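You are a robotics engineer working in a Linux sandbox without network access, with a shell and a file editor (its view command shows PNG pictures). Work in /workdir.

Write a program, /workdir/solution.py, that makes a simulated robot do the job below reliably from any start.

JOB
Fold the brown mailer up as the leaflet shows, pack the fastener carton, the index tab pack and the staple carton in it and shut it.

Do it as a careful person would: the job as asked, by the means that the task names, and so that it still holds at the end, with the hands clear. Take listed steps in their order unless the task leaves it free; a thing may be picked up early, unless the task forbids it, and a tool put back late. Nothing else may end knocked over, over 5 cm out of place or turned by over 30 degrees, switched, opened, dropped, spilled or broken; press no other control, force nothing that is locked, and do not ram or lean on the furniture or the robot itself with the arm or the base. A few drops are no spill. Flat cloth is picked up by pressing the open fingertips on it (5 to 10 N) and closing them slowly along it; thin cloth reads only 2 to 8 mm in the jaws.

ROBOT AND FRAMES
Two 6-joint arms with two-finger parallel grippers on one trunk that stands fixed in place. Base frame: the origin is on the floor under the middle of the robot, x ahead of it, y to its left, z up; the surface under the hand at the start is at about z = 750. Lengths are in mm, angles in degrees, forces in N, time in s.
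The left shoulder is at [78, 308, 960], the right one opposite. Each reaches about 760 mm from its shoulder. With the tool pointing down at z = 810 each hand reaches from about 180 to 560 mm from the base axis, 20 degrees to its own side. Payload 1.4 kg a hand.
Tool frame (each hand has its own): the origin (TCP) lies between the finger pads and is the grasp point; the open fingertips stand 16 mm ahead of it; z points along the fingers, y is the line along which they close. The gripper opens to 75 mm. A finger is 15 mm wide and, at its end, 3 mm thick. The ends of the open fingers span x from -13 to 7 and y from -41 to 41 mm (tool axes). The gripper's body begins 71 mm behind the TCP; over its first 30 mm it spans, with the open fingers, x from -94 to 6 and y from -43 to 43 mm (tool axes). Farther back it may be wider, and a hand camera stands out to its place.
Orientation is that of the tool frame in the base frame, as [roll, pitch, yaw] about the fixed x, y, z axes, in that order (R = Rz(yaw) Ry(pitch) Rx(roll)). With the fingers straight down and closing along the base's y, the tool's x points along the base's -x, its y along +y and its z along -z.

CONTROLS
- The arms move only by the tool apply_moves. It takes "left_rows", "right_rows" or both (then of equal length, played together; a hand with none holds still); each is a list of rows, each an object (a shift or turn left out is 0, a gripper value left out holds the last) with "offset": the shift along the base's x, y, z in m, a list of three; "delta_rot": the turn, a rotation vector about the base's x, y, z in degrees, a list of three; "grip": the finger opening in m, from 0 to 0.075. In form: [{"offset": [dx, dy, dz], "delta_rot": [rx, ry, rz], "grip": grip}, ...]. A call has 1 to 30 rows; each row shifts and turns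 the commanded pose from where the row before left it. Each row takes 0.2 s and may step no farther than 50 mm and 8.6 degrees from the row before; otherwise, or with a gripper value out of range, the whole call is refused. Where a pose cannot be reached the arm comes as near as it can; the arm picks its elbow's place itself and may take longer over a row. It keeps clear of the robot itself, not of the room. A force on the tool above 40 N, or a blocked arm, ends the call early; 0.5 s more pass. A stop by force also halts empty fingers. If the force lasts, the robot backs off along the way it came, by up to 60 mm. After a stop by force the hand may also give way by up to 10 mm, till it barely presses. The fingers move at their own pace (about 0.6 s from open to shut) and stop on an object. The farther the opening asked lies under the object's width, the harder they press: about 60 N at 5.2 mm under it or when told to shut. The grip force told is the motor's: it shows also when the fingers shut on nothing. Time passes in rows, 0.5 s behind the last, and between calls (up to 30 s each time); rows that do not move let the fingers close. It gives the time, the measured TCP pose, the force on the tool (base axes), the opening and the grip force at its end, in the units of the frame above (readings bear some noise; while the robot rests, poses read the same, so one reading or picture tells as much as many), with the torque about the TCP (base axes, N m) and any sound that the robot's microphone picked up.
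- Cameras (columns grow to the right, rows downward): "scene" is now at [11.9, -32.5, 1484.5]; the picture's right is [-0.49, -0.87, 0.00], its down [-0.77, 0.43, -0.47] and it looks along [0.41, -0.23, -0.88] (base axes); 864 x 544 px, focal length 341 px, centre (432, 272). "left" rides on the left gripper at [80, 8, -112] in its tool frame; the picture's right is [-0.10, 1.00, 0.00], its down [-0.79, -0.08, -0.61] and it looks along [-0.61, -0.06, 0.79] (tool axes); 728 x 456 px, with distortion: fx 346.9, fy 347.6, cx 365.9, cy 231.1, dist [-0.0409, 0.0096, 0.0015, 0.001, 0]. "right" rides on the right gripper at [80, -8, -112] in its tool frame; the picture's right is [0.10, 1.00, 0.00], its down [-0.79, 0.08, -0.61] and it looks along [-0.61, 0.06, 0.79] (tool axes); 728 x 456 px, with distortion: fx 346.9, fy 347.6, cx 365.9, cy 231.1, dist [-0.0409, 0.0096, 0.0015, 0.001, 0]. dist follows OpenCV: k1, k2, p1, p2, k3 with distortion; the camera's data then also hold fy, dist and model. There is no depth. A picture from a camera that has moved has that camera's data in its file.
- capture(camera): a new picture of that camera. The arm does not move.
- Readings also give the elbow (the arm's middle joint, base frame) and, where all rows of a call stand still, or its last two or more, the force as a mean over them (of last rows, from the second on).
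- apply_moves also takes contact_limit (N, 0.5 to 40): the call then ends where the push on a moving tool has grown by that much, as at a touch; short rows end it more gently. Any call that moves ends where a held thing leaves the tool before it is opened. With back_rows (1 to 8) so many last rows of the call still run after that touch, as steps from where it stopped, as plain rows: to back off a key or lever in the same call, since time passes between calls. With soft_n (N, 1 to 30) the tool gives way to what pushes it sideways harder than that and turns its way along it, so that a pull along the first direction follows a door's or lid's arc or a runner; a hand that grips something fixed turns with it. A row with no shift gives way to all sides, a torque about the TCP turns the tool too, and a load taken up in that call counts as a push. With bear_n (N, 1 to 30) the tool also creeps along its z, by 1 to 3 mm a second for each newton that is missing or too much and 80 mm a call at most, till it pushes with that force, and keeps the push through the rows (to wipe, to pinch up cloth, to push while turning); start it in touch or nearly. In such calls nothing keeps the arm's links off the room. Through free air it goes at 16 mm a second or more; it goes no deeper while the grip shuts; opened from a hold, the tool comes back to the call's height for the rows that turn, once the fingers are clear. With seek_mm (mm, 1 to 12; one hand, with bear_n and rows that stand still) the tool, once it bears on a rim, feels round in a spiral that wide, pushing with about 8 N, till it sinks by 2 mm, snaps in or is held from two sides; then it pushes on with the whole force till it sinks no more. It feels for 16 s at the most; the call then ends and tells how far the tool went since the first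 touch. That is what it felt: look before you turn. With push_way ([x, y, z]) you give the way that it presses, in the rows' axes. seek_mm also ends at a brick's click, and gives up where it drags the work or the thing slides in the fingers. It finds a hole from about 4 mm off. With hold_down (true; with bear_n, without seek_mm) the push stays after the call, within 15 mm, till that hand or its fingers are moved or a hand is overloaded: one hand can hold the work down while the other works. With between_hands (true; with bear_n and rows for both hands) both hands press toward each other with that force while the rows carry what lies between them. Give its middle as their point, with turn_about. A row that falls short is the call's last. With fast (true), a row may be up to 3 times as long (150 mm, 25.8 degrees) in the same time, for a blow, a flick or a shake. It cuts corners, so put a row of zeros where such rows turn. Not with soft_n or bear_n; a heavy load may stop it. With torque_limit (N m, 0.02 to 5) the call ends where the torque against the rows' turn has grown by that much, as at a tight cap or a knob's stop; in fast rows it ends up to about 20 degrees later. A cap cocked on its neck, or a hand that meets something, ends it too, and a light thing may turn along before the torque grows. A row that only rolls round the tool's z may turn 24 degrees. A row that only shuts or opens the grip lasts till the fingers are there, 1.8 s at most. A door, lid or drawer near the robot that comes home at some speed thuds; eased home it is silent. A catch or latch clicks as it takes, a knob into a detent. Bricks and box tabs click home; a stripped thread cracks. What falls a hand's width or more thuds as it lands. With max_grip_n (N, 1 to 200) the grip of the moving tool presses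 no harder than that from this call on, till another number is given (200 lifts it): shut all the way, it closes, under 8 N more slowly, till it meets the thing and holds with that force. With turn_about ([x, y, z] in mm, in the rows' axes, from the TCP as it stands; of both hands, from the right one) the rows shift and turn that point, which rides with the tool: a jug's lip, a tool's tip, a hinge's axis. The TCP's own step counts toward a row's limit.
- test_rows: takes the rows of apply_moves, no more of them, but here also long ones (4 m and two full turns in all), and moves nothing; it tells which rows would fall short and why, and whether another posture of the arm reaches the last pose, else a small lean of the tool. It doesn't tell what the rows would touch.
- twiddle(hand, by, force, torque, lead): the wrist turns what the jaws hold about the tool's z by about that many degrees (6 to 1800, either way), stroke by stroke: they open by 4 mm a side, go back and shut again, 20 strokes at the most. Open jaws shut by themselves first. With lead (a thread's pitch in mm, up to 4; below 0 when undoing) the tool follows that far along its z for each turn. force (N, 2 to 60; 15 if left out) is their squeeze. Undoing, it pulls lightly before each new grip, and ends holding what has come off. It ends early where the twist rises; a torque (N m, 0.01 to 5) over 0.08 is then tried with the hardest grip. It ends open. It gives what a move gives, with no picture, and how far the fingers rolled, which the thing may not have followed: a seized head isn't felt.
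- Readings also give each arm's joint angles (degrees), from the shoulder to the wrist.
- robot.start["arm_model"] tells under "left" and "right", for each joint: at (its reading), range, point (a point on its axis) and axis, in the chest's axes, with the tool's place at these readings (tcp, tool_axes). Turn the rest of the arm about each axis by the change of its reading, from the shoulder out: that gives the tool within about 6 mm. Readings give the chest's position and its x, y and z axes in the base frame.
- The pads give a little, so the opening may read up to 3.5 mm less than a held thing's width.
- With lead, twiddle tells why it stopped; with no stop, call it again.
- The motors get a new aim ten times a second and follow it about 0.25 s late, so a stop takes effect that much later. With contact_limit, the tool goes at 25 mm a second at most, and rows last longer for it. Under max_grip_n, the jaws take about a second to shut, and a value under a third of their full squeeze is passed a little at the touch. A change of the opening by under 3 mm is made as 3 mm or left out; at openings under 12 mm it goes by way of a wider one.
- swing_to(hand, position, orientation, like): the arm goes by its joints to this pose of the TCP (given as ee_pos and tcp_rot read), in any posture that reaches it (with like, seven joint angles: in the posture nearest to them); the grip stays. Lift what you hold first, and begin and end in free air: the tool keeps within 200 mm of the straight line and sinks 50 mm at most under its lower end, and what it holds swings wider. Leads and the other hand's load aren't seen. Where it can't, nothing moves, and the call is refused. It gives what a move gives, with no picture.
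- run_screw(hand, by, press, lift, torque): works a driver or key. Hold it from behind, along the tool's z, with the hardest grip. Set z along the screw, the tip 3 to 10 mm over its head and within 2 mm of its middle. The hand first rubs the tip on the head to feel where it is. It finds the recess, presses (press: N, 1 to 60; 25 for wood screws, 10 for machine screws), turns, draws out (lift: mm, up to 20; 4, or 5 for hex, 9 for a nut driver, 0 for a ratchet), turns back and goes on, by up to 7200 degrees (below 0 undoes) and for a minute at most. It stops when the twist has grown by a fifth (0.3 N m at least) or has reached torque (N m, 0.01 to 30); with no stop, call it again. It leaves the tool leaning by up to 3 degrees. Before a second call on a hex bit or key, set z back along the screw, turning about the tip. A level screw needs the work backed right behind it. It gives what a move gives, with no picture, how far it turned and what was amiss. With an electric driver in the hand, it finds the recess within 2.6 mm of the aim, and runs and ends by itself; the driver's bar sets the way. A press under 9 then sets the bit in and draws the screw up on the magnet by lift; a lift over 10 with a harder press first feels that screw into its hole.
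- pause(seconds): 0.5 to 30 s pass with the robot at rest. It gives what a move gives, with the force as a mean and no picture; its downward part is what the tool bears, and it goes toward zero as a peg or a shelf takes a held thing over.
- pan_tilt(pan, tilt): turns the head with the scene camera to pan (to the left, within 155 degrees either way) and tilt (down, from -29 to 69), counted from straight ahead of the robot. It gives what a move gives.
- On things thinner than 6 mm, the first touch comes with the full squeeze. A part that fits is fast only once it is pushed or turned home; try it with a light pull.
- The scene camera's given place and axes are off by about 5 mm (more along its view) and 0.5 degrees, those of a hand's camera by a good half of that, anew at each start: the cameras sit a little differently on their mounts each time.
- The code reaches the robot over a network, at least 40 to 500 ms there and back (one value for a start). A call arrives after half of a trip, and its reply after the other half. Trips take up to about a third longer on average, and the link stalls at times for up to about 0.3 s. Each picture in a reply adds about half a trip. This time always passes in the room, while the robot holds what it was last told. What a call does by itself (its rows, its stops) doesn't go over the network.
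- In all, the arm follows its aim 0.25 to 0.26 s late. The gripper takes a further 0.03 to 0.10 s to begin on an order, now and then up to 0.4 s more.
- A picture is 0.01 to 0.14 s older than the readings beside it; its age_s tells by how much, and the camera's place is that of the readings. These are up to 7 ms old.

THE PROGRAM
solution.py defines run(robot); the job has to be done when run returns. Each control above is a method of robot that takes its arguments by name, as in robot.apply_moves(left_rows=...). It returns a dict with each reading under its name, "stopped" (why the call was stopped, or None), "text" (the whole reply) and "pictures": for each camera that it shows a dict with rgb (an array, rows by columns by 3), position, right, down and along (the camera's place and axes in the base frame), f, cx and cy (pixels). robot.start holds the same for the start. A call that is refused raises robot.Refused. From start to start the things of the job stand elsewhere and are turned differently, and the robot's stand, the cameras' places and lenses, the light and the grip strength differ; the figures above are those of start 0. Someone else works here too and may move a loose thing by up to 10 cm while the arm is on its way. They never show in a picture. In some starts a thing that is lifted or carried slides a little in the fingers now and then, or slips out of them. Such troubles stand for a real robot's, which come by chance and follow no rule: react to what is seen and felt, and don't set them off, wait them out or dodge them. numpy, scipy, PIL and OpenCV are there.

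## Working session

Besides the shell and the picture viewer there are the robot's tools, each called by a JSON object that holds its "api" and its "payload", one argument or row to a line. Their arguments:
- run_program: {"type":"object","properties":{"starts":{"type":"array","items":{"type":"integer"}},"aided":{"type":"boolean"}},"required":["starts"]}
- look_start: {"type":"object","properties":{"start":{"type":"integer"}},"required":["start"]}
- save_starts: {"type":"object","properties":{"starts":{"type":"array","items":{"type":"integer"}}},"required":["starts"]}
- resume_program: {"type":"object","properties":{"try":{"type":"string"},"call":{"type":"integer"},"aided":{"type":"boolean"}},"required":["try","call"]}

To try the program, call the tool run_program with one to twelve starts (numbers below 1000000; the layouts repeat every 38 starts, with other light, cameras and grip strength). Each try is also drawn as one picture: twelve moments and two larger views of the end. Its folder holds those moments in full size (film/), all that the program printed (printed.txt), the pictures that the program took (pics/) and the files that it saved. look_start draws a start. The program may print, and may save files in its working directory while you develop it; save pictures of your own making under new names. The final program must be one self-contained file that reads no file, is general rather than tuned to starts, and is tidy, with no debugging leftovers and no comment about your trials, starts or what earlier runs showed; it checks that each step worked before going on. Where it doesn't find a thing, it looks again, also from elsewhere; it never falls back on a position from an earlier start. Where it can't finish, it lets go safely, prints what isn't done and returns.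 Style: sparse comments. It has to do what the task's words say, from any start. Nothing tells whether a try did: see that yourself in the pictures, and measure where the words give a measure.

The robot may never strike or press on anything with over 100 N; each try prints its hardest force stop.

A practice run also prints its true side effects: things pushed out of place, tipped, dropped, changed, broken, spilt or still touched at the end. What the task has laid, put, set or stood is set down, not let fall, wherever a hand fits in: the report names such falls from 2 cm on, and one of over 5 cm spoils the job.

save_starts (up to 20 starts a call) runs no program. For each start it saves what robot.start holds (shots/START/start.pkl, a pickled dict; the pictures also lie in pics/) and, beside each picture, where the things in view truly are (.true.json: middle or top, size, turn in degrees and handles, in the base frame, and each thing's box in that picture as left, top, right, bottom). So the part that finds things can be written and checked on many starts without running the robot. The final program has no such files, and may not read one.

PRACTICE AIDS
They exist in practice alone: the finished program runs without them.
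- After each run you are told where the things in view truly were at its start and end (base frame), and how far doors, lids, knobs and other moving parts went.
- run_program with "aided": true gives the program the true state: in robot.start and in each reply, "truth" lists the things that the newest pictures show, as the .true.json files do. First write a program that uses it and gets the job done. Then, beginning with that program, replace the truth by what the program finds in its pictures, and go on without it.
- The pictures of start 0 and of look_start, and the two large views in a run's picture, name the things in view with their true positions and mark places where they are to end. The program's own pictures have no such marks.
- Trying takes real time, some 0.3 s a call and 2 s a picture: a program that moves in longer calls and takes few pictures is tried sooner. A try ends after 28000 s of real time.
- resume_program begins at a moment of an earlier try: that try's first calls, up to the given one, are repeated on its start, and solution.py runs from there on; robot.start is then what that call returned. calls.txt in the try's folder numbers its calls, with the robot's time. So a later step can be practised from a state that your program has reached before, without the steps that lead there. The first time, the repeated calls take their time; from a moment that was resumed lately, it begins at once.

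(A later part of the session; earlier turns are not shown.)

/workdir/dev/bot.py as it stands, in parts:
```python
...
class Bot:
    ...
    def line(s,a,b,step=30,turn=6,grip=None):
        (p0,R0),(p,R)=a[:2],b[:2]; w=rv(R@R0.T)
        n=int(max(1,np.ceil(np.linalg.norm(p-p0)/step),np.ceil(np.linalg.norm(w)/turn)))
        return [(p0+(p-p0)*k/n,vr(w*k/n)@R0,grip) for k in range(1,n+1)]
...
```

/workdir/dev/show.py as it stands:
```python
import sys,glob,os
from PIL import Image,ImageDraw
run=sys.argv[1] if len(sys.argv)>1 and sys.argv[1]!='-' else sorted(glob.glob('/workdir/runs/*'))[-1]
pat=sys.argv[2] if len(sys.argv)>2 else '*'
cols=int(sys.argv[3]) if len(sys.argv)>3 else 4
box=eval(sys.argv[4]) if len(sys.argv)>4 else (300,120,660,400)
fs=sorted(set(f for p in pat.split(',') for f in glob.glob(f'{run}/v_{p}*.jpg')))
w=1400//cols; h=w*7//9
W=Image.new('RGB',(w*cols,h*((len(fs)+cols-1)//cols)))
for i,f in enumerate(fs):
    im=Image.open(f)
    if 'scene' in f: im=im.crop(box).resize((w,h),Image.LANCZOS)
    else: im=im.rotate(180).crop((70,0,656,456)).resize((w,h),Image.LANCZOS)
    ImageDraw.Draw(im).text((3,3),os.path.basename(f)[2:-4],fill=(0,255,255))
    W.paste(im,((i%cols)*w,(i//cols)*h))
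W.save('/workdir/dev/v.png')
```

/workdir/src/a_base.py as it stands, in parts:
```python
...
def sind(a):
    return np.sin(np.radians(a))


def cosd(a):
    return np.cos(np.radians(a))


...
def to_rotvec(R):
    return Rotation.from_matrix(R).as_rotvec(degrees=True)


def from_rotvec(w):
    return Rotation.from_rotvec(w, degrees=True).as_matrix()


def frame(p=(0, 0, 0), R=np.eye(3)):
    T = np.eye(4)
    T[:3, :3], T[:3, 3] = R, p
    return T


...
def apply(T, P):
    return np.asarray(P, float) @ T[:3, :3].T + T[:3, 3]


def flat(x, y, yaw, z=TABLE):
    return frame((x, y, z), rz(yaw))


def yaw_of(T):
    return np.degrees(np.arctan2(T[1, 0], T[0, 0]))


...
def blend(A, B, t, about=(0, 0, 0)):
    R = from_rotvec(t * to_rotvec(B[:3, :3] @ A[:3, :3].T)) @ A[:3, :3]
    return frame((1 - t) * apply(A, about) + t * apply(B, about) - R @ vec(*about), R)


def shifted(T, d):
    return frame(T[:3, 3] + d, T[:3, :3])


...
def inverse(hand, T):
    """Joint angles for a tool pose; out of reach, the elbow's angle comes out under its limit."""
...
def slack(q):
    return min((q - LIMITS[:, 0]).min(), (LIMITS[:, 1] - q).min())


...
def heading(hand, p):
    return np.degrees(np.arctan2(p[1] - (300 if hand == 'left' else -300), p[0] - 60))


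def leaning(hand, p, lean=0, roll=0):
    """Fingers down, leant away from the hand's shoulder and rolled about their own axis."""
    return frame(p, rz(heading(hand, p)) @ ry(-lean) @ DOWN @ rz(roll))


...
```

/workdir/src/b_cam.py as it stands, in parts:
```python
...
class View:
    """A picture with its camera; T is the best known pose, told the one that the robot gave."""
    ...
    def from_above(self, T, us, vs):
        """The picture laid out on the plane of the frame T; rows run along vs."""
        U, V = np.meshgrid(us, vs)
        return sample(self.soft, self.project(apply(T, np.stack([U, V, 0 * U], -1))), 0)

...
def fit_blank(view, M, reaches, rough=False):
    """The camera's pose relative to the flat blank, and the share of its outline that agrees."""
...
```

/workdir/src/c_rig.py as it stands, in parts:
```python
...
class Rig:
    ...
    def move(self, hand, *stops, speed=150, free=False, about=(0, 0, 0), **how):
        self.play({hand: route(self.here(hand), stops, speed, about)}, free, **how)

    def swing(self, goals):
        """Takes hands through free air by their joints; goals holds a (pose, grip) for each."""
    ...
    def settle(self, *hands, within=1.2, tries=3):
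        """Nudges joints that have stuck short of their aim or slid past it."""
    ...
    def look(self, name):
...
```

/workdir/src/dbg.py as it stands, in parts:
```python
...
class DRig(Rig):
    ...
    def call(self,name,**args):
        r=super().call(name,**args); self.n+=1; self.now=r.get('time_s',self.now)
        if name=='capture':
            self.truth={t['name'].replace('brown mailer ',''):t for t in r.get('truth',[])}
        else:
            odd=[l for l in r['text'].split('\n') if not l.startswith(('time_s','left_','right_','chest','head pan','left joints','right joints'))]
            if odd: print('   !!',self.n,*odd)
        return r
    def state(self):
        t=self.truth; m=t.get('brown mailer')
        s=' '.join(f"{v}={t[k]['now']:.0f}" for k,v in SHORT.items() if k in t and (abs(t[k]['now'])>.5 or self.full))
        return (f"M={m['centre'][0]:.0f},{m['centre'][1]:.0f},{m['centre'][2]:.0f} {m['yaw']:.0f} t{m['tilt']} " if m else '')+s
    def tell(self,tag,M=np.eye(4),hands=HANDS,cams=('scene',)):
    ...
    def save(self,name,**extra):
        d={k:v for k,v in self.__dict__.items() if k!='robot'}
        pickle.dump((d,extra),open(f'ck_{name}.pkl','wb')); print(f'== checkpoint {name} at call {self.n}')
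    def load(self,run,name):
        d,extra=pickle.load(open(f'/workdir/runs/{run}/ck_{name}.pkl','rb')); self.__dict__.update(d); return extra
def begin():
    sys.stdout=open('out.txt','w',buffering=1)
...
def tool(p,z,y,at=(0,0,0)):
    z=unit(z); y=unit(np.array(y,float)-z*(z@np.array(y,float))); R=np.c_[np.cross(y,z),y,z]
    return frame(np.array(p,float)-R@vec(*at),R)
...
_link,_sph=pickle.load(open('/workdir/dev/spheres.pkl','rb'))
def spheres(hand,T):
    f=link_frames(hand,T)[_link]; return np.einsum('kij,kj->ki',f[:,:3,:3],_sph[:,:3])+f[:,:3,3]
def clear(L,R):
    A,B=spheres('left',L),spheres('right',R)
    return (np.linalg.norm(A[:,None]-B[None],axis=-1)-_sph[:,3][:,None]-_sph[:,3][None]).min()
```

```bash
cd /workdir; cat > solution.py <<'EOF'
import sys; sys.path.insert(0,'/workdir/src')
from dbg import *
def run(robot):
    begin(); rig=DRig(robot); M=rig.load('008_start13','cal')['M']
    T=leaning('left',apply(M,(-65,20,50)),22,-20)
    rig.swing({'left':(T,30)}); rig.move('left',(shifted(T,(0,0,-25)),30,60),(shifted(T,(0,0,-46)),30,20))
    o=40; U=70
    def P(r,a,tilt): return M@tool((U,-57.5-r*cosd(a),r*sind(a)),(0,sind(tilt),-cosd(tilt)),(0,-cosd(tilt),-sind(tilt)),(2,o/2,16))
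    tip=lambda: apply(inv(M)@rig.arms['right'].pose,(2,o/2,16))
    def say(t): rig.tell(t,M,[],cams=('right',)); print('      ',tip(),M[:3,:3].T@rig.arms['right'].force)
    rig.swing({'right':(P(95,35,5),o)}); rig.move('right',(P(74,8,5),o,60)); rig.settle('right')
    rig.move('right',(P(73,-1,5),o,15),(P(60,-1,5),o,15)); say('edge')
    for a in (10,20,30,40):
        rig.move('right',(P(60,a,5+a*.4),o,25)); say(f'a{a}')
    rig.save('up',M=M)
    for a in (50,60,75,90):
        rig.move('right',(P(50,a,30),o,25)); say(f'a{a}')
    rig.save('ninety',M=M)
    for a in (75,60,45,30,20):
        rig.move('right',(P(50,a,30),o,40)); say(f'back{a}')
    rig.call('pause',seconds=5); say('later')
    rig.save('back',M=M)
EOF
```

```text
(no output)
```

{"api": "resume_program", "payload": {
  "try": "008_start13",
  "call": 20,
  "aided": true
}}

```text
start 13: the program crashed; ended at 64 s after 3 calls; force stops 0; side effects: mailer is still touched; picture: runs/015_start13/film.png
truly, at the start (base frame, mm): brown mailer middle [356.0, -57.0, 751.0], turned -102.0 degrees; fastener carton middle [348.0, 295.0, 766.0], turned -94.0 degrees; brown mailer inside top [360.0, -58.0, 753.0], turned -102.0 degrees; index tab pack middle [433.0, 294.0, 766.0], turned -90.0 degrees; staple carton middle [518.0, 294.0, 766.0], turned -87.0 degrees; brown mailer front wall middle [266.0, -38.0, 751.0], turned to 0.0 degrees (shut 90.0, open 0.0); goods board middle [433.0, 294.0, 754.0], turned -90.0 degrees; brown mailer right front ear middle [244.0, -152.0, 751.0], turned to -0.0 degrees (shut 90.0, open 0.0); brown mailer left front ear middle [291.0, 75.0, 751.0], turned to -0.0 degrees (shut 90.0, open 0.0); brown mailer right outer wall middle [330.0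, -182.0, 751.0], turned to -0.0 degrees (shut 90.0, open 0.0); brown mailer left outer wall middle [382.0, 68.0, 751.0], turned to -0.0 degrees (shut 90.0, open 0.0); brown mailer back wall middle [446.0, -76.0, 751.0], turned to -0.0 degrees (shut 90.0, open 0.0); brown mailer right wall top middle [323.0, -219.0, 751.0], turned to 0.0 degrees (shut 90.0, open 0.0); brown mailer left wall top middle [389.0, 106.0, 751.0], turned to 0.0 degrees (shut 90.0, open 0.0); brown mailer left inner wall middle [397.0, 142.0, 751.0], turned to 0.0 degrees (shut 90.0, open 0.0); brown mailer right back ear middle [421.0, -188.0, 751.0], turned to 0.0 degrees (shut 90.0, open 0.0)
truly, at the end (base frame, mm): brown mailer middle [356.0, -57.0, 751.0], turned -102.0 degrees; fastener carton middle [348.0, 295.0, 766.0], turned -94.0 degrees; brown mailer inside top [360.0, -58.0, 753.0], turned -102.0 degrees; index tab pack middle [433.0, 294.0, 766.0], turned -90.0 degrees; staple carton middle [518.0, 294.0, 766.0], turned -87.0 degrees; brown mailer left outer wall middle [382.0, 68.0, 751.0], turned to 0.0 degrees (shut 90.0, open 0.0); brown mailer right front ear middle [244.0, -152.0, 752.0], turned to -0.0 degrees (shut 90.0, open 0.0); brown mailer left back ear middle [468.0, 38.0, 751.0], turned to 0.0 degrees (shut 90.0, open 0.0); brown mailer back wall middle [446.0, -76.0, 751.0], turned to 0.0 degrees (shut 90.0, open 0.0); brown mailer front wall middle [266.0, -38.0, 752.0], turned to 0.0 degrees (shut 90.0, open 0.0); brown mailer left wall top middle [390.0, 105.0, 752.0], turned to -0.0 degrees (shut 90.0, open 0.0); brown mailer left front ear middle [291.0, 75.0, 751.0], turned to 0.0 degrees (shut 90.0, open 0.0); brown mailer right outer wall middle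 [330.0, -182.0, 752.0], turned to -0.0 degrees (shut 90.0, open 0.0); brown mailer left inner wall middle [397.0, 142.0, 752.0], turned to -0.0 degrees (shut 90.0, open 0.0); brown mailer right wall top middle [323.0, -219.0, 752.0], turned to 0.0 degrees (shut 90.0, open 0.0); brown mailer left lid wing middle [556.0, 12.0, 751.0], turned to 0.0 degrees (shut 90.0, open 0.0)
truly, parts that move: brown mailer front wall turns from 90 (shut) to 0 (open) degrees: 0 at the start, 0 to 0 on the way, 0 at the end; brown mailer right front ear turns from 90 (shut) to 0 (open) degrees: -0 at the start, -0 to -0 on the way, -0 at the end; brown mailer left front ear turns from 90 (shut) to 0 (open) degrees: -0 at the start, -0 to -0 on the way, 0 at the end; brown mailer right outer wall turns from 90 (shut) to 0 (open) degrees: -0 at the start, -0 to -0 on the way, -0 at the end; brown mailer left outer wall turns from 90 (shut) to 0 (open) degrees: -0 at the start, -0 to -0 on the way, 0 at the end; brown mailer back wall turns from 90 (shut) to 0 (open) degrees: -0 at the start, -0 to -0 on the way, 0 at the end; brown mailer right wall top turns from 90 (shut) to 0 (open) degrees: 0 at the start, 0 to 0 on the way, 0 at the end; brown mailer left wall top turns from 90 (shut) to 0 (open) degrees: 0 at the start, 0 to 0 on the way, -0 at the end
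Traceback (most recent call last):
  File "solution.py", line 11, in run
    rig.swing({'right':(P(95,35,5),o)}); rig.move('right',(P(74,8,5),o,60)); rig.settle('right')
    ~~~~~~~~~^^^^^^^^^^^^^^^^^^^^^^^^^^
  File "/workdir/src/c_rig.py", line 100, in swing
    self.play(paths, free=True)
    ~~~~~~~~~^^^^^^^^^^^^^^^^^^
  File "/workdir/src/c_rig.py", line 50, in play
    self.send(plans, **how)
    ~~~~~~~~~^^^^^^^^^^^^^^
  File "/workdir/src/c_rig.py", line 79, in send
    raise Trouble('stopped: ' + reply['text'])
a_base.Trouble: stopped: time_s: 64.2
left_ee_pos: [382.3, 0.8, 771.2]
left_tcp_rot: [-169.3, 18.8, 163.0]
left_contact_force: [-3.9, 3.8, 14.4]
left_ft_torque: [0.35, -0.02, 0.05]
left_opening: 30.2
left_grip_force: 0.1
left_joint angles: [39.7, 40.0, 0.0, 101.2, 17.5, 87.2, 21.5]
left_elbow: [206.0, 179.0, 1161.9]
right_ee_pos: [231.1, -84.4, 826.6]
right_tcp_rot: [-172.8, 5.1, -104.7]
right_contact_force: [0.0, -0.3, 1.3]
right_ft_torque: [0.0, 0.14, -0.05]
right_opening: 40.0
right_grip_force: 0.0
right_joint angles: [57.6, 13.6, 0.0, 126.1, 33.2, 95.3, -17.7]
right_elbow: [103.9, -231.1, 1217.0]
right hand out of reach, approached as far as the arm can: row 22 (row 22: the arm would meet the robot's body; short by 3.0 mm and 1.0 degrees)
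right joints allow a turn about the tool's z of: [140.0, -20.0]
chest position: [-0.2, -0.0, 960.1]
chest axes: [[1.0, 0.0, 0.0003], [0.0, 1.0, -0.0001], [-0.0003, 0.0001, 1.0]]
head pan, tilt: [17.9, 62.8]
```

```bash
cd /workdir; cat $(ls -d runs/* | tail -1)/out.txt | cut -c1-260; python3 dev/show.py
```

```text
   !! 23 right hand out of reach, approached as far as the arm can: row 22 (row 22: the arm would meet the robot's body; short by 3.0 mm and 1.0 degrees)Traceback (most recent call last):
    fh = fp.fileno()
         ^^^^^^^^^
AttributeError: '_idat' object has no attribute 'fileno'

During handling of the above exception, another exception occurred:

Traceback (most recent call last):
  File "/workdir/dev/show.py", line 16, in <module>
    W.save('/workdir/dev/v.png')
    ~~~~~~^^^^^^^^^^^^^^^^^^^^^^
ValueError: cannot write empty image
```

View /workdir/runs/015_start13/film.png

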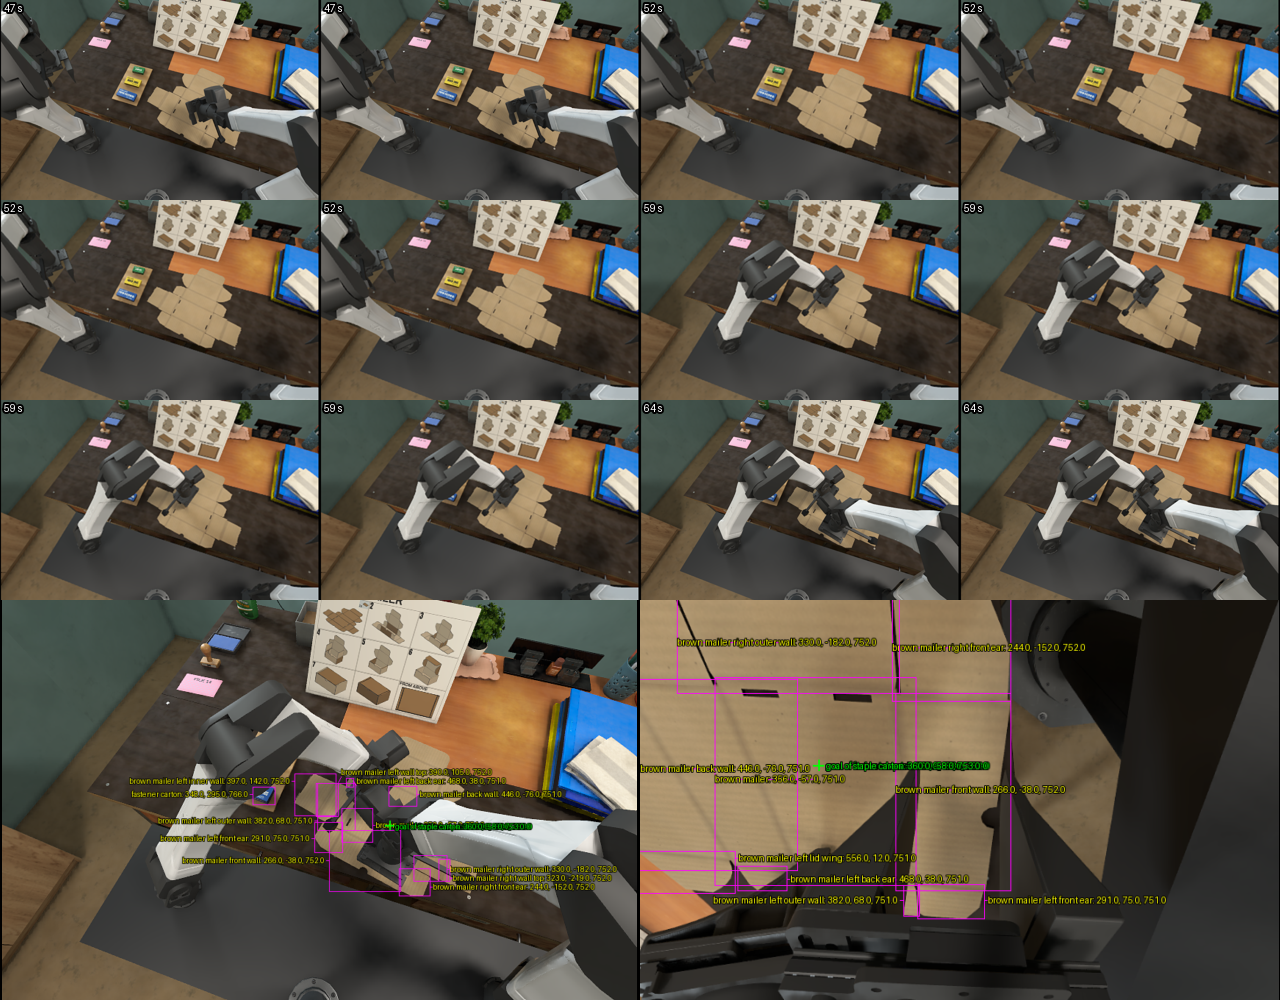

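```bash
cd /workdir; cat > solution.py <<'EOF'
import sys,re; sys.path.insert(0,'/workdir/src')
from dbg import *
def rows(seq):
    return [{'offset':((B[:3,3]-A[:3,3])/1000).tolist(),'delta_rot':to_rotvec(B[:3,:3]@A[:3,:3].T).tolist()} for A,B in zip(seq,seq[1:])]
def run(robot):
    begin(); rig=DRig(robot); M=rig.load('008_start13','cal')['M']
    R0=rig.arms['right'].command
    rng=np.random.default_rng(2); out=[]
    mid=leaning('right',(400,-420,900))
    for k in range(500):
        while True:
            p=vec(rng.uniform(330,400),rng.uniform(-450,60),rng.uniform(770,900))
            t=rng.uniform(0,50)*rng.uniform(0,1); d=rng.uniform(0,360)
            R=from_rotvec(t*vec(cosd(d),sind(d),0))@leaning('right',p,10,rng.uniform(-100,100))[:3,:3]
            T=frame(p,R); E=shifted(T,(-260,0,0))
            if min(slack(inverse('right',blend(T,E,k))) for k in (0,.25,.5))>3: break
        try: r=robot.test_rows(right_rows=rows([R0,mid,T,E]))['text']
        except robot.Refused as e: r='REF '+str(e)
        out.append((T,E,r))
    pickle.dump(out,open('/workdir/dev/probeb.pkl','wb'))
EOF
```

```text
(no output)
```

{"api": "resume_program", "payload": {
  "try": "008_start13",
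  "call": 20,
  "aided": true
}}

```text
start 13: the program ran to its end; ended at 83 s after 500 calls; force stops 0; side effects: none; picture: runs/016_start13/film.png
truly, at the start (base frame, mm): brown mailer middle [356.0, -57.0, 751.0], turned -102.0 degrees; fastener carton middle [348.0, 295.0, 766.0], turned -94.0 degrees; brown mailer inside top [360.0, -58.0, 753.0], turned -102.0 degrees; index tab pack middle [433.0, 294.0, 766.0], turned -90.0 degrees; staple carton middle [518.0, 294.0, 766.0], turned -87.0 degrees; brown mailer front wall middle [266.0, -38.0, 751.0], turned to 0.0 degrees (shut 90.0, open 0.0); goods board middle [433.0, 294.0, 754.0], turned -90.0 degrees; brown mailer right front ear middle [244.0, -152.0, 751.0], turned to -0.0 degrees (shut 90.0, open 0.0); brown mailer left front ear middle [291.0, 75.0, 751.0], turned to -0.0 degrees (shut 90.0, open 0.0); brown mailer right outer wall middle [330.0, -182.0, 751.0], turned to -0.0 degrees (shut 90.0, open 0.0); brown mailer left outer wall middle [382.0, 68.0, 751.0], turned to -0.0 degrees (shut 90.0, open 0.0); brown mailer back wall middle [446.0, -76.0, 751.0], turned to -0.0 degrees (shut 90.0, open 0.0); brown mailer right wall top middle [323.0, -219.0, 751.0], turned to 0.0 degrees (shut 90.0, open 0.0); brown mailer left wall top middle [389.0, 106.0, 751.0], turned to 0.0 degrees (shut 90.0, open 0.0); brown mailer left inner wall middle [397.0, 142.0, 751.0], turned to 0.0 degrees (shut 90.0, open 0.0); brown mailer right back ear middle [421.0, -188.0, 751.0], turned to 0.0 degrees (shut 90.0, open 0.0)
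truly, at the end (base frame, mm): brown mailer middle [356.0, -57.0, 751.0], turned -102.0 degrees; fastener carton middle [348.0, 295.0, 766.0], turned -94.0 degrees; brown mailer inside top [360.0, -58.0, 753.0], turned -102.0 degrees; index tab pack middle [433.0, 294.0, 766.0], turned -90.0 degrees; staple carton middle [518.0, 294.0, 766.0], turned -87.0 degrees; brown mailer right inner wall middle [315.0, -256.0, 751.0], turned to 0.0 degrees (shut 90.0, open 0.0); brown mailer right wall top middle [323.0, -219.0, 751.0], turned to 0.0 degrees (shut 90.0, open 0.0); cleaning drawer middle [363.0, -500.0, 637.0], slid to 0.0 (shut 0.0, open 270.0); goods board middle [433.0, 294.0, 754.0], turned -90.0 degrees; brown mailer right outer wall middle [330.0, -182.0, 751.0], turned to -0.0 degrees (shut 90.0, open 0.0); brown mailer right front ear middle [244.0, -152.0, 751.0], turned to -0.0 degrees (shut 90.0, open 0.0); brown mailer right back ear middle [421.0, -188.0, 751.0], turned to 0.0 degrees (shut 90.0, open 0.0); stationery drawer middle [364.0, 300.0, 637.0], slid to 0.0 (shut 0.0, open 270.0); dusting cloth middle [633.0, -568.0, 833.0], its own corners [[761.0, -552.0, 825.0], [750.0, -537.0, 830.0], [752.0, -534.0, 836.0], [751.0, -560.0, 841.0]], 27% lying open; brown mailer right lid wing middle [513.0, -199.0, 751.0], turned to 0.0 degrees (shut 90.0, open 0.0); brown mailer left inner wall middle [397.0, 142.0, 751.0], turned to 0.0 degrees (shut 90.0, open 0.0)
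truly, parts that move: brown mailer front wall turns from 90 (shut) to 0 (open) degrees: 0 at the start, 0 to 0 on the way, 0 at the end; brown mailer right front ear turns from 90 (shut) to 0 (open) degrees: -0 at the start, -0 to -0 on the way, -0 at the end; brown mailer left front ear turns from 90 (shut) to 0 (open) degrees: -0 at the start, -0 to -0 on the way, -0 at the end; brown mailer right outer wall turns from 90 (shut) to 0 (open) degrees: -0 at the start, -0 to -0 on the way, -0 at the end; brown mailer left outer wall turns from 90 (shut) to 0 (open) degrees: -0 at the start, -0 to -0 on the way, -0 at the end; brown mailer back wall turns from 90 (shut) to 0 (open) degrees: -0 at the start, -0 to -0 on the way, -0 at the end; brown mailer right wall top turns from 90 (shut) to 0 (open) degrees: 0 at the start, 0 to 0 on the way, 0 at the end; brown mailer left wall top turns from 90 (shut) to 0 (open) degrees: 0 at the start, 0 to 0 on the way, 0 at the end
```

```bash
cd /workdir; cat > dev/probe4.py <<'EOF'
import sys,re; sys.path.insert(0,'/workdir/src')
from dbg import *
import dbg
D=pickle.load(open('/workdir/dev/probeb.pkl','rb')); H=[]
for T,E,r in D:
    m=re.match(r'(\w+) hand would fall short: row ([\d, ]+) \(row (\d): (.*?); short by ([\d.]+) mm and ([\d.]+)',r)
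    if m and m[3]=='3' and 'body' in m[4]: H.append(blend(T,E,1-float(m[5])/260))
print(len(H)); pickle.dump(H,open('/workdir/dev/probeb2.pkl','wb'))
S=np.array([spheres('right',T) for T in H]); r=dbg._sph[:,3]
use=dbg._link>=2
o=np.argsort([T[1,3] for T in H])
for k in o[::7]:
    s=S[k]; x=np.where(use,s[:,0]-r,999); i=x.argmin(); rad=np.where(use,np.hypot(s[:,0]-60,s[:,1]+300)-r,999); j=rad.argmin()
    print(H[k][:3,3],'minx',round(x[i]),s[i],i,'rad',round(rad[j]),s[j],j)
EOF
python3 dev/probe4.py
```

```text
468
[ 233.9 -450.   822.6] minx 157 [ 161.3 -426.7  859.5] 12 rad 136 [ 179.1 -371.8  866.3] 14
[ 168.7 -443.7  875.8] minx 36 [  42.8 -444.9  969.4] 41 rad 111 [ 144.  -378.5  923.9] 12
[ 148.7 -437.5  872.9] minx 32 [  37.1 -400.5  981.4] 42 rad 76 [  44.2 -381.   975.3] 41
[ 203.4 -429.5  772. ] minx 146 [ 151.1 -519.   842.5] 21 rad 142 [ 161.3 -409.6  789. ] 1
[ 172.6 -420.2  807.2] minx 50 [  57.  -398.8  911. ] 41 rad 92 [  57.  -398.8  911. ] 41
[ 215.8 -415.2  856.2] minx 114 [ 150.9 -408.4 1013.4] 45 rad 104 [ 150.9 -408.4 1013.4] 45
[ 232.  -406.1  803.1] minx 171 [ 174.  -404.1  864.4] 17 rad 116 [ 180.4 -289.5  899.7] 42
[ 220.9 -402.4  787.6] minx 158 [ 162.4 -397.7  848.7] 12 rad 134 [ 187.3 -351.1  872.7] 14
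[ 291.5 -396.7  796.2] minx 148 [ 152.8 -362.8  868.4] 42 rad 107 [ 152.8 -362.8  868.4] 42
[ 206.6 -384.4  800.3] minx 81 [  87.6 -377.6  902.2] 41 rad 73 [ 101.8 -366.7  903.8] 43
[ 197.7 -379.8  799.1] minx 66 [  73.5 -390.8  894.2] 41 rad 83 [  89.  -383.9  900. ] 43
[ 175.9 -372.6  824.1] minx 76 [  83.2 -386.8  949.7] 41 rad 83 [  83.2 -386.8  949.7] 41
[ 252.9 -363.2  790. ] minx 160 [ 164.5 -447.5  817.7] 21 rad 141 [ 188.9 -364.7  844.9] 17
[ 178.4 -355.4  801.5] minx 105 [ 111.6 -422.6  926.4] 41 rad 109 [ 174.9 -310.9  817.5] 0
[ 216.3 -349.   821.9] minx 129 [ 136.  -418.7  937. ] 41 rad 93 [ 156.4 -311.2  868.3] 12
[ 209.  -344.2  812.1] minx 155 [ 159.2 -436.6  880.6] 21 rad 100 [ 163.1 -328.9  823.1] 1
[ 211.  -338.   863.5] minx 117 [ 122.2 -310.5  993.7] 42 rad 58 [ 122.2 -310.5  993.7] 42
[ 218.3 -328.1  834.5] minx 146 [ 149.8 -306.5  879.3] 12 rad 86 [ 149.8 -306.5  879.3] 12
[ 241.3 -322.3  860.8] minx 100 [ 136.8 -354.2  993.1] 45 rad 57 [ 136.8 -354.2  993.1] 45
[ 209.4 -314.3  860.3] minx 127 [ 133.  -225.   908.1] 16 rad 73 [ 138.2 -295.1  917.3] 13
[ 231.  -309.4  832.1] minx 162 [ 198.5 -409.5  968.6] 45 rad 109 [ 166.  -335.7  878.9] 17
[ 204.3 -304.2  860.6] minx 137 [ 141.8 -216.7  979.1] 42 rad 93 [ 157.9 -320.5  854.2] 1
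[ 215.2 -298.3  771.8] minx 101 [ 105.6 -279.9  886.9] 42 rad 45 [ 105.6 -279.9  886.9] 42
[ 184.2 -295.9  897.5] minx 74 [  81.4 -399.1  955.5] 41 rad 61 [ 120.  -275.9  948.9] 12
[ 235.9 -285.4  780.3] minx 157 [ 162.5 -205.1  897.6] 42 rad 113 [ 176.  -307.1  835.6] 17
[ 239.  -278.   807.6] minx 161 [ 164.8 -274.2  848.2] 12 rad 104 [ 164.8 -274.2  848.2] 12
[ 230.9 -273.4  834.5] minx 122 [ 128.9 -308.1  948.4] 41 rad 62 [ 128.9 -308.1  948.4] 41
[ 222.9 -267.7  827.6] minx 106 [ 111.4 -212.1  927.9] 42 rad 97 [ 111.4 -212.1  927.9] 42
[ 201.4 -262.2  885.2] minx 105 [ 112.1 -317.2 1001.8] 41 rad 48 [ 112.1 -317.2 1001.8] 41
[ 236.7 -253.4  869.8] minx 102 [ 107.6 -262.4  963.8] 42 rad 56 [ 107.6 -262.4  963.8] 42
[ 230.1 -245.1  789.2] minx 99 [ 106.4 -270.2  882.2] 41 rad 48 [ 106.4 -270.2  882.2] 41
[ 221.1 -238.2  822.1] minx 111 [ 118.1 -301.9  921.7] 41 rad 51 [ 118.1 -301.9  921.7] 41
[ 227.2 -234.3  771.4] minx 159 [ 163.3 -228.9  826.6] 12 rad 121 [ 163.3 -228.9  826.6] 12
[ 211.6 -230.3  790.9] minx 90 [  95.1 -207.4  898.1] 42 rad 94 [  95.1 -207.4  898.1] 42
[ 212.4 -224.4  812.6] minx 155 [ 159.3 -197.   872.6] 12 rad 120 [ 187.3 -297.4  949.1] 41
[ 189.8 -218.2  866. ] minx 95 [  99.7 -195.4  996.2] 42 rad 101 [ 159.4 -256.4  857.1] 1
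[ 238.7 -214.5  852.2] minx 114 [ 121.1 -291.4  921.9] 41 rad 55 [ 121.1 -291.4  921.9] 41
[ 261.9 -199.2  791.1] minx 160 [ 166.8 -135.   845.2] 16 rad 155 [ 203.4 -230.8  843.6] 12
[ 198.  -192.5  777.6] minx 80 [  85.3 -186.   890.9] 42 rad 112 [  85.3 -186.   890.9] 42
[ 232.9 -185.7  799.2] minx 159 [ 163.5 -178.2  847.1] 12 rad 114 [ 181.1 -295.5  898.4] 41
[ 194.4 -176.9  858.2] minx 82 [  87.4 -157.2  975.5] 42 rad 118 [ 159.4 -230.4  913.2] 17
[ 221.1 -169.9  815.7] minx 119 [ 126.2 -212.1  933.2] 41 rad 103 [ 126.2 -212.1  933.2] 41
[ 230.8 -162.7  841.5] minx 148 [154.3 -65.9 871.3] 16 rad 163 [ 160.7 -166.7  888.9] 12
[ 215.1 -151.1  866.1] minx 104 [ 141.3 -157.1 1016. ] 45 rad 99 [ 164.2 -280.3  939. ] 41
[ 230.8 -135.   790.6] minx 160 [ 164.  -120.4  840.6] 12 rad 125 [ 175.9 -236.1  897.1] 41
[ 212.  -121.4  830.8] minx 108 [113.2 -83.6 950.9] 42 rad 163 [ 181.2 -181.8  881.4] 18
[ 239.3 -113.9  799. ] minx 159 [ 165.8 -231.7  871.9] 41 rad 119 [ 165.8 -231.7  871.9] 41
[ 225.1 -104.8  786.8] minx 159 [162.9 -83.4 840.2] 12 rad 140 [ 167.1 -199.   897.9] 41
[190.9 -98.6 842.2] minx 72 [ 77.1 -97.4 954.6] 42 rad 175 [ 165.3 -156.3  898.2] 17
[200.2 -88.7 853. ] minx 108 [ 114.7 -172.4  954.4] 41 rad 131 [ 131.4 -184.1  961.6] 42
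[290.4 -77.8 784. ] minx 162 [198.6 -71.8 922.9] 45 rad 230 [198.6 -71.8 922.9] 45
[282.7 -63.5 786. ] minx 160 [166.9 -42.5 833.2] 16 rad 252 [ 238.  -116.3  834.8] 12
[184.6 -58.7 782.3] minx 58 [ 65.  -65.2 883.5] 41 rad 209 [ 68.1 -86.  888.4] 42
[228.9 -54.9 787.2] minx 158 [162.2 -38.5 836.8] 12 rad 174 [ 169.1 -155.4  891.7] 41
[173.2 -49.1 845.7] minx 87 [ 93.9 -51.1 980.9] 41 rad 221 [163.4 -97.1 837.9] 1
[206.4 -41.7 778.9] minx 92 [ 99.3 -90.4 882.5] 41 rad 195 [ 111.3 -106.8  889.9] 42
[199.8 -36.1 864.6] minx 124 [129.4  50.5 979.2] 42 rad 222 [ 212.1 -132.   944.4] 21
[279.5 -28.3 835.2] minx 150 [ 157.2 -121.3  866.9] 41 rad 188 [ 166.8 -139.2  859.4] 42
[180.2 -20.3 830.9] minx 79 [ 86.3 -26.  956.4] 41 rad 241 [174.8 -84.8 885.1] 17
[171.8  -9.  870.8] minx 39 [ 46.4 -10.7 964.8] 41 rad 246 [153.7 -69.2 927. ] 17
[216.1   1.7 836.6] minx 144 [148.1   6.7 886.8] 12 rad 220 [ 176.9 -105.5  944.1] 41
[225.1   9.2 850.4] minx 111 [117.3  52.5 901.2] 16 rad 271 [252.2 -99.2 960.4] 41
[227.9  14.2 784.6] minx 158 [165.2 -84.4 889.2] 41 rad 233 [165.2 -84.4 889.2] 41
[184.4  25.2 839.5] minx 68 [ 74.8  24.5 951.6] 41 rad 280 [169.  -38.7 892.4] 17
[211.3  31.1 837.4] minx 126 [133.2 -57.4 940.7] 41 rad 246 [151.1 -66.3 949.1] 42
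[225.9  37.1 811.5] minx 156 [160.   52.3 862.5] 12 rad 250 [167.1 -66.1 913.8] 41
[202.6  49.8 853.8] minx 119 [125.7 -22.  970.1] 41 rad 277 [143.5 -30.7 978.8] 42
```

```bash
cd /workdir; cat >> src/dbg.py <<'EOF'
def room(hand,T):
    s=spheres(hand,T); r=_sph[:,3]; use=_link>=2
    box=np.hypot(np.maximum(s[:,0]-160,0),np.maximum(s[:,2]-885,0))-r
    cyl=np.hypot(s[:,0]-60,s[:,1]-(300 if hand=='left' else -300))-r-62
    return min(box[use].min(),cyl[use].min())
EOF
ls shots/0 shots/0/pics; python3 - <<'EOF'
import json,glob
names=set()
for s in range(38):
    T={}
    for f in glob.glob(f'/workdir/shots/{s}/pics/*.true.json'):
        d=json.load(open(f)); d=d if isinstance(d,list) else d.get('things',d)
        for t in d: T[t['name']]=t
    names|=set(T)
    m=T['brown mailer']; b=T.get('goods board'); l=[t for k,t in T.items() if 'leaflet' in k]
    print(s,m['centre'][:2],m['yaw'],'board',b and b['centre'][:2],'leaf',[(t['centre'],t.get('yaw'),t.get('size')) for t in l])
print([n for n in names if 'mailer' not in n])
EOF
```

```text
shots/0:
pics
start.pkl

shots/0/pics:
000_left.json
000_left.png
000_left.true.json
000_right.json
000_right.png
000_right.true.json
000_scene.json
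000_scene.png
000_scene.true.json
0 [455.0, -299.0] -12.0 board None leaf []
1 [374.0, -171.0] -98.0 board None leaf []
2 [481.0, -269.0] -79.0 board None leaf []
3 [498.0, -301.0] -58.0 board None leaf []
4 [441.0, -270.0] -134.0 board None leaf []
5 [432.0, -125.0] -87.0 board [425.0, 290.0] leaf []
6 [433.0, -245.0] -97.0 board [475.0, 190.0] leaf []
7 [325.0, -214.0] -99.0 board None leaf []
8 [457.0, -180.0] -45.0 board None leaf []
9 [469.0, -154.0] -89.0 board None leaf []
10 [385.0, -183.0] -72.0 board None leaf []
11 [436.0, -132.0] -90.0 board [475.0, 290.0] leaf []
12 [417.0, -171.0] -93.0 board None leaf []
13 [356.0, -57.0] -102.0 board [433.0, 294.0] leaf []
14 [411.0, -272.0] -90.0 board [425.0, 90.0] leaf []
15 [376.0, -211.0] -39.0 board [375.0, 140.0] leaf []
16 [359.0, -103.0] -86.0 board [425.0, 240.0] leaf []
17 [425.0, -97.0] -70.0 board [425.0, 290.0] leaf []
18 [275.0, -172.0] -97.0 board [375.0, 190.0] leaf []
19 [448.0, -173.0] -96.0 board [475.0, 190.0] leaf []
20 [400.0, -264.0] -89.0 board None leaf []
21 [420.0, -163.0] -122.0 board [475.0, 240.0] leaf []
22 [388.0, -265.0] -48.0 board None leaf []
23 [453.0, -165.0] -87.0 board None leaf []
24 [407.0, -216.0] -95.0 board None leaf []
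25 [360.0, -171.0] -106.0 board [398.0, 197.0] leaf []
26 [420.0, -169.0] -104.0 board [412.0, 248.0] leaf []
27 [421.0, -265.0] -50.0 board None leaf []
28 [329.0, -212.0] -108.0 board None leaf []
29 [446.0, -233.0] -64.0 board None leaf []
30 [414.0, -218.0] -74.0 board [425.0, 140.0] leaf []
31 [404.0, -121.0] -75.0 board [425.0, 240.0] leaf []
32 [364.0, -225.0] -77.0 board None leaf []
33 [468.0, -222.0] -108.0 board None leaf []
34 [444.0, -225.0] -57.0 board None leaf []
35 [403.0, -65.0] -105.0 board [475.0, 290.0] leaf []
36 [392.0, -262.0] -83.0 board None leaf []
37 [445.0, -273.0] -87.0 board None leaf []
['index tab pack', 'stationery drawer', 'staple carton', 'goods board', 'fastener carton']
```

```bash
cd /workdir; cat > dev/tops.py <<'EOF'
import sys; sys.path.insert(0,'/workdir/src')
from dbg import *
from PIL import ImageDraw
ims=[]
for s in eval(sys.argv[1]):
    st=pickle.load(open(f'/workdir/shots/{s}/start.pkl','rb')); v=View('scene',st['pictures']['scene'])
    xs=np.arange(950,100,-3.); ys=np.arange(500,-650,-3.)
    top=v.from_above(flat(0,0,0),xs,ys).transpose(1,0,2)
    im=Image.fromarray(np.clip(top*1.3,0,255).astype(np.uint8)); d=ImageDraw.Draw(im)
    for x in range(200,900,100): d.line([(0,(950-x)/3),(6,(950-x)/3)],fill=(255,255,0)); d.text((8,(950-x)/3-5),str(x),fill=(255,255,0))
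    for y in range(-600,500,100): d.line([((500-y)/3,275),((500-y)/3,283)],fill=(255,255,0) if y else (255,0,0))
    d.line([(500/3,0),(500/3,283)],fill=(255,0,0))
    d.text((40,2),str(s),fill=(0,255,255)); ims.append(im)
w,h=ims[0].size; c=4
W=Image.new('RGB',(w*c,h*((len(ims)+c-1)//c)))
for i,im in enumerate(ims): W.paste(im,((i%c)*w,(i//c)*h))
W.save('/workdir/dev/v.png')
EOF
python3 dev/tops.py "range(0,16)"
```

```text
(no output)
```

View /workdir/dev/v.png

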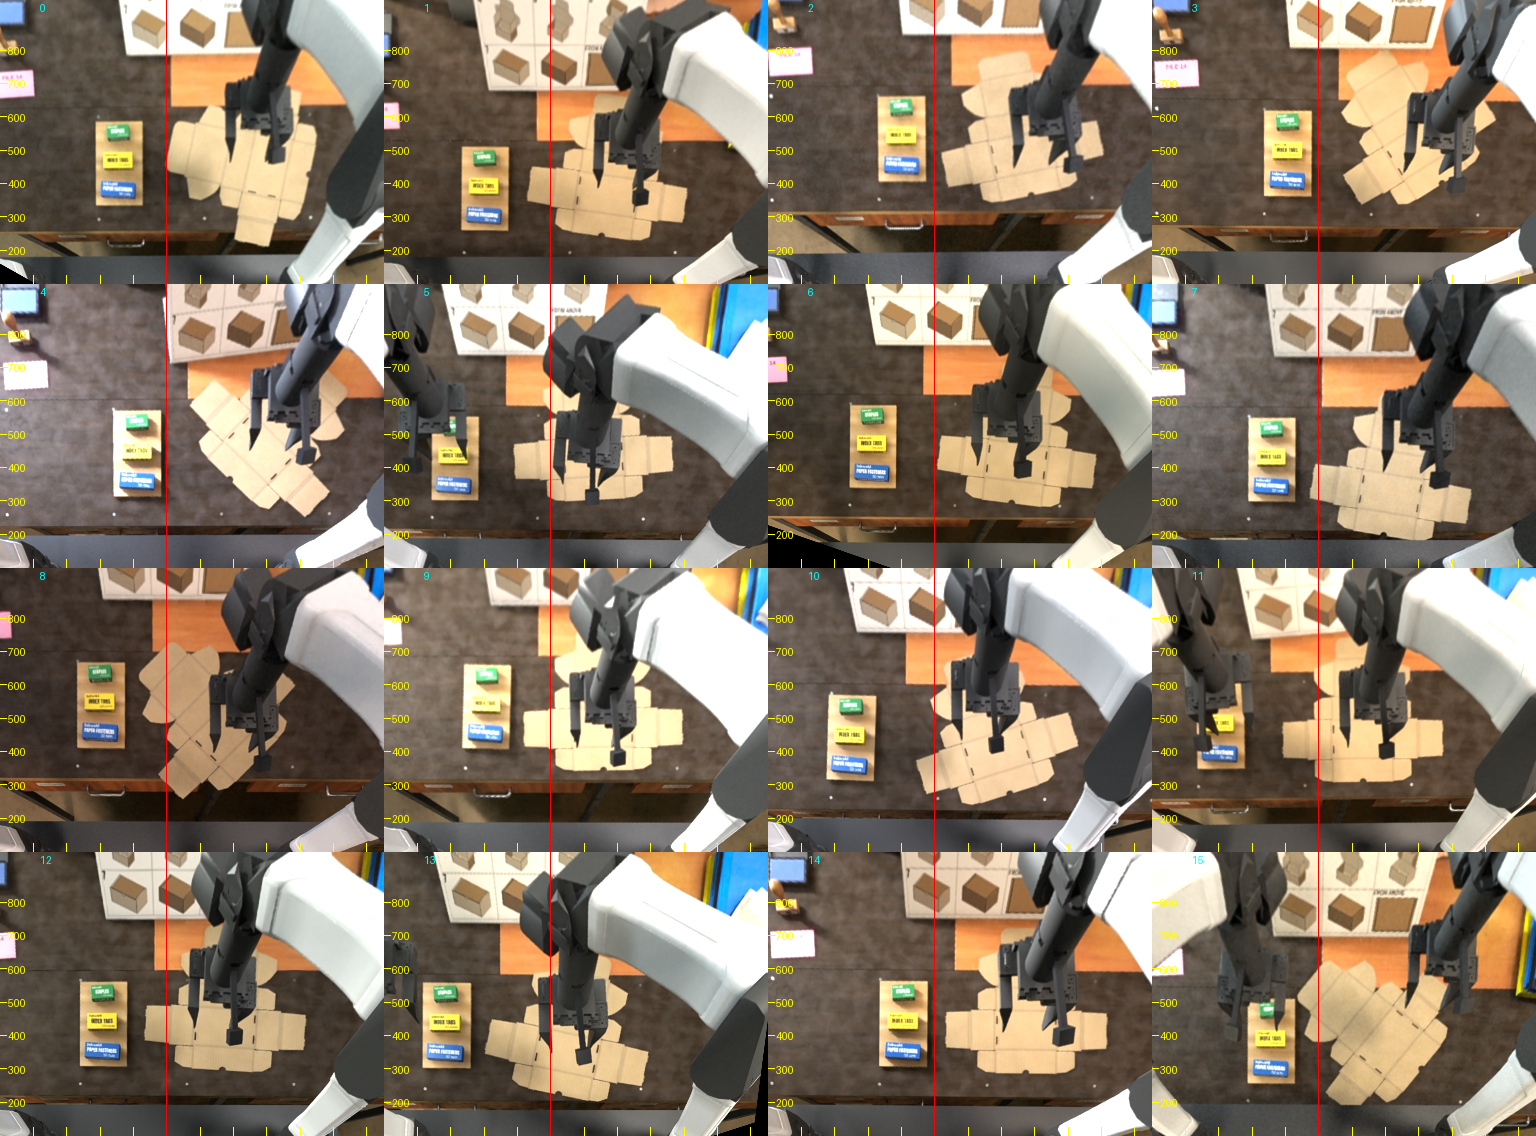

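```bash
cd /workdir; cat >> src/dbg.py <<'EOF'
def relook(rig,M,h='right',lean=15):
    p=M[:3,3]+rz(heading(h,M[:3,3]))@vec(-40,0,110)
    rig.swing({h:(leaning(h,p,lean,0),75)})
    v=rig.look(h); T,q=fit_blank(v,M,(24,20,16,12,8,5,3,3),rough=True); X=v.T@inv(T)
    print('relook',round(q,2),X[:3,3],yaw_of(X),rig.state())
    return flat(X[0,3],X[1,3],yaw_of(X))
EOF
cat > solution.py <<'EOF'
import sys; sys.path.insert(0,'/workdir/src')
from dbg import *
def run(robot):
    begin(); rig=DRig(robot); M=rig.load('008_start13','cal')['M']
    T=leaning('right',apply(M,(0,0,50)),5,0)
    rig.swing({'right':(T,75)}); rig.move('right',(shifted(T,(0,0,-25)),75,60),(shifted(T,(0,0,-42)),75,20)); rig.tell('press',M,['right'],('right',))
    N=flat(400,-60,-90); D=N@inv(M)
    rig.move('right',(D@shifted(T,(0,0,-42)),75,20)); rig.tell('drag',N,['right'],('right',)); print(rig.arms['right'].force)
    rig.move('right',(D@T,75,60))
    M=relook(rig,N)
    rig.save('placed',M=M)
    T=leaning('left',apply(M,(-65,20,50)),25,-20)
    rig.swing({'left':(T,30),'right':(leaning('right',(280,-250,880)),40)}); rig.move('left',(shifted(T,(0,0,-25)),30,60),(shifted(T,(0,0,-46)),30,20))
    o=40; U=70
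    def P(r,a,tilt): return M@tool((U,-57.5-r*cosd(a),r*sind(a)),(0,sind(tilt),-cosd(tilt)),(0,-cosd(tilt),-sind(tilt)),(2,o/2,16))
    tip=lambda: apply(inv(M)@rig.arms['right'].pose,(2,o/2,16))
    def say(t): rig.tell(t,M,[],cams=('right',)); print('      ',tip(),M[:3,:3].T@rig.arms['right'].force)
    print([(round(room('right',P(*x))),round(clear(T,P(*x)))) for x in [(95,35,5),(75,0,5),(60,40,21),(50,50,30),(50,130,40)]])
    rig.swing({'right':(P(95,35,5),o)}); rig.move('right',(P(74,8,5),o,60)); rig.settle('right')
    rig.move('right',(P(73,-1,5),o,15),(P(60,-1,5),o,15)); say('edge')
    for a in (10,20,30,40):
        rig.move('right',(P(60,a,5+a*.4),o,25)); say(f'a{a}')
    rig.save('up',M=M)
    for a in (50,60,75,90):
        rig.move('right',(P(50,a,30),o,25)); say(f'a{a}')
    rig.save('ninety',M=M)
    for a in (75,60,45,30,20):
        rig.move('right',(P(50,a,30),o,40)); say(f'back{a}')
    rig.call('pause',seconds=5); say('later')
    rig.save('back',M=M)
EOF
```

```text
(no output)
```

{"api": "resume_program", "payload": {
  "try": "008_start13",
  "call": 20,
  "aided": true
}}

```text
start 13: the program ran to its end; ended at 104 s after 45 calls; force stops 0; side effects: mailer is still touched; picture: runs/017_start13/film.png
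truly, at the start (base frame, mm): brown mailer middle [356.0, -57.0, 751.0], turned -102.0 degrees; fastener carton middle [348.0, 295.0, 766.0], turned -94.0 degrees; brown mailer inside top [360.0, -58.0, 753.0], turned -102.0 degrees; index tab pack middle [433.0, 294.0, 766.0], turned -90.0 degrees; staple carton middle [518.0, 294.0, 766.0], turned -87.0 degrees; brown mailer front wall middle [266.0, -38.0, 751.0], turned to 0.0 degrees (shut 90.0, open 0.0); goods board middle [433.0, 294.0, 754.0], turned -90.0 degrees; brown mailer right front ear middle [244.0, -152.0, 751.0], turned to -0.0 degrees (shut 90.0, open 0.0); brown mailer left front ear middle [291.0, 75.0, 751.0], turned to -0.0 degrees (shut 90.0, open 0.0); brown mailer right outer wall middle [330.0, -182.0, 751.0], turned to -0.0 degrees (shut 90.0, open 0.0); brown mailer left outer wall middle [382.0, 68.0, 751.0], turned to -0.0 degrees (shut 90.0, open 0.0); brown mailer back wall middle [446.0, -76.0, 751.0], turned to -0.0 degrees (shut 90.0, open 0.0); brown mailer right wall top middle [323.0, -219.0, 751.0], turned to 0.0 degrees (shut 90.0, open 0.0); brown mailer left wall top middle [389.0, 106.0, 751.0], turned to 0.0 degrees (shut 90.0, open 0.0); brown mailer left inner wall middle [397.0, 142.0, 751.0], turned to 0.0 degrees (shut 90.0, open 0.0); brown mailer right back ear middle [421.0, -188.0, 751.0], turned to 0.0 degrees (shut 90.0, open 0.0)
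truly, at the end (base frame, mm): brown mailer middle [402.0, -61.0, 751.0], turned -99.0 degrees; fastener carton middle [348.0, 295.0, 766.0], turned -94.0 degrees; brown mailer inside top [406.0, -62.0, 753.0], turned -99.0 degrees; index tab pack middle [433.0, 294.0, 766.0], turned -90.0 degrees; staple carton middle [518.0, 294.0, 766.0], turned -87.0 degrees; brown mailer right front ear middle [295.0, -162.0, 752.0], turned to 0.0 degrees (shut 90.0, open 0.0); brown mailer left outer wall middle [422.0, 65.0, 751.0], turned to 0.0 degrees (shut 90.0, open 0.0); brown mailer front wall middle [312.0, -47.0, 752.0], turned to 0.0 degrees (shut 90.0, open 0.0); brown mailer left back ear middle [510.0, 39.0, 752.0], turned to 0.0 degrees (shut 90.0, open 0.0); brown mailer back wall middle [493.0, -76.0, 751.0], turned to 0.0 degrees (shut 90.0, open 0.0); brown mailer left wall top middle [428.0, 103.0, 752.0], turned to -0.0 degrees (shut 90.0, open 0.0); brown mailer left front ear middle [331.0, 67.0, 752.0], turned to 0.0 degrees (shut 90.0, open 0.0); brown mailer right outer wall middle [382.0, -188.0, 752.0], turned to -0.0 degrees (shut 90.0, open 0.0); brown mailer left inner wall middle [434.0, 139.0, 752.0], turned to -0.0 degrees (shut 90.0, open 0.0); brown mailer left lid wing middle [599.0, 17.0, 752.0], turned to 0.0 degrees (shut 90.0, open 0.0); brown mailer right inner wall middle [371.0, -262.0, 752.0], turned to -0.0 degrees (shut 90.0, open 0.0)
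truly, parts that move: brown mailer front wall turns from 90 (shut) to 0 (open) degrees: 0 at the start, 0 to 0 on the way, 0 at the end; brown mailer right front ear turns from 90 (shut) to 0 (open) degrees: -0 at the start, -0 to -0 on the way, 0 at the end; brown mailer left front ear turns from 90 (shut) to 0 (open) degrees: -0 at the start, -0 to -0 on the way, 0 at the end; brown mailer right outer wall turns from 90 (shut) to 0 (open) degrees: -0 at the start, -0 to -0 on the way, -0 at the end; brown mailer left outer wall turns from 90 (shut) to 0 (open) degrees: -0 at the start, -0 to -0 on the way, 0 at the end; brown mailer back wall turns from 90 (shut) to 0 (open) degrees: -0 at the start, -0 to -0 on the way, 0 at the end; brown mailer right wall top turns from 90 (shut) to 0 (open) degrees: 0 at the start, 0 to 0 on the way, 0 at the end; brown mailer left wall top turns from 90 (shut) to 0 (open) degrees: 0 at the start, 0 to 0 on the way, -0 at the end
```

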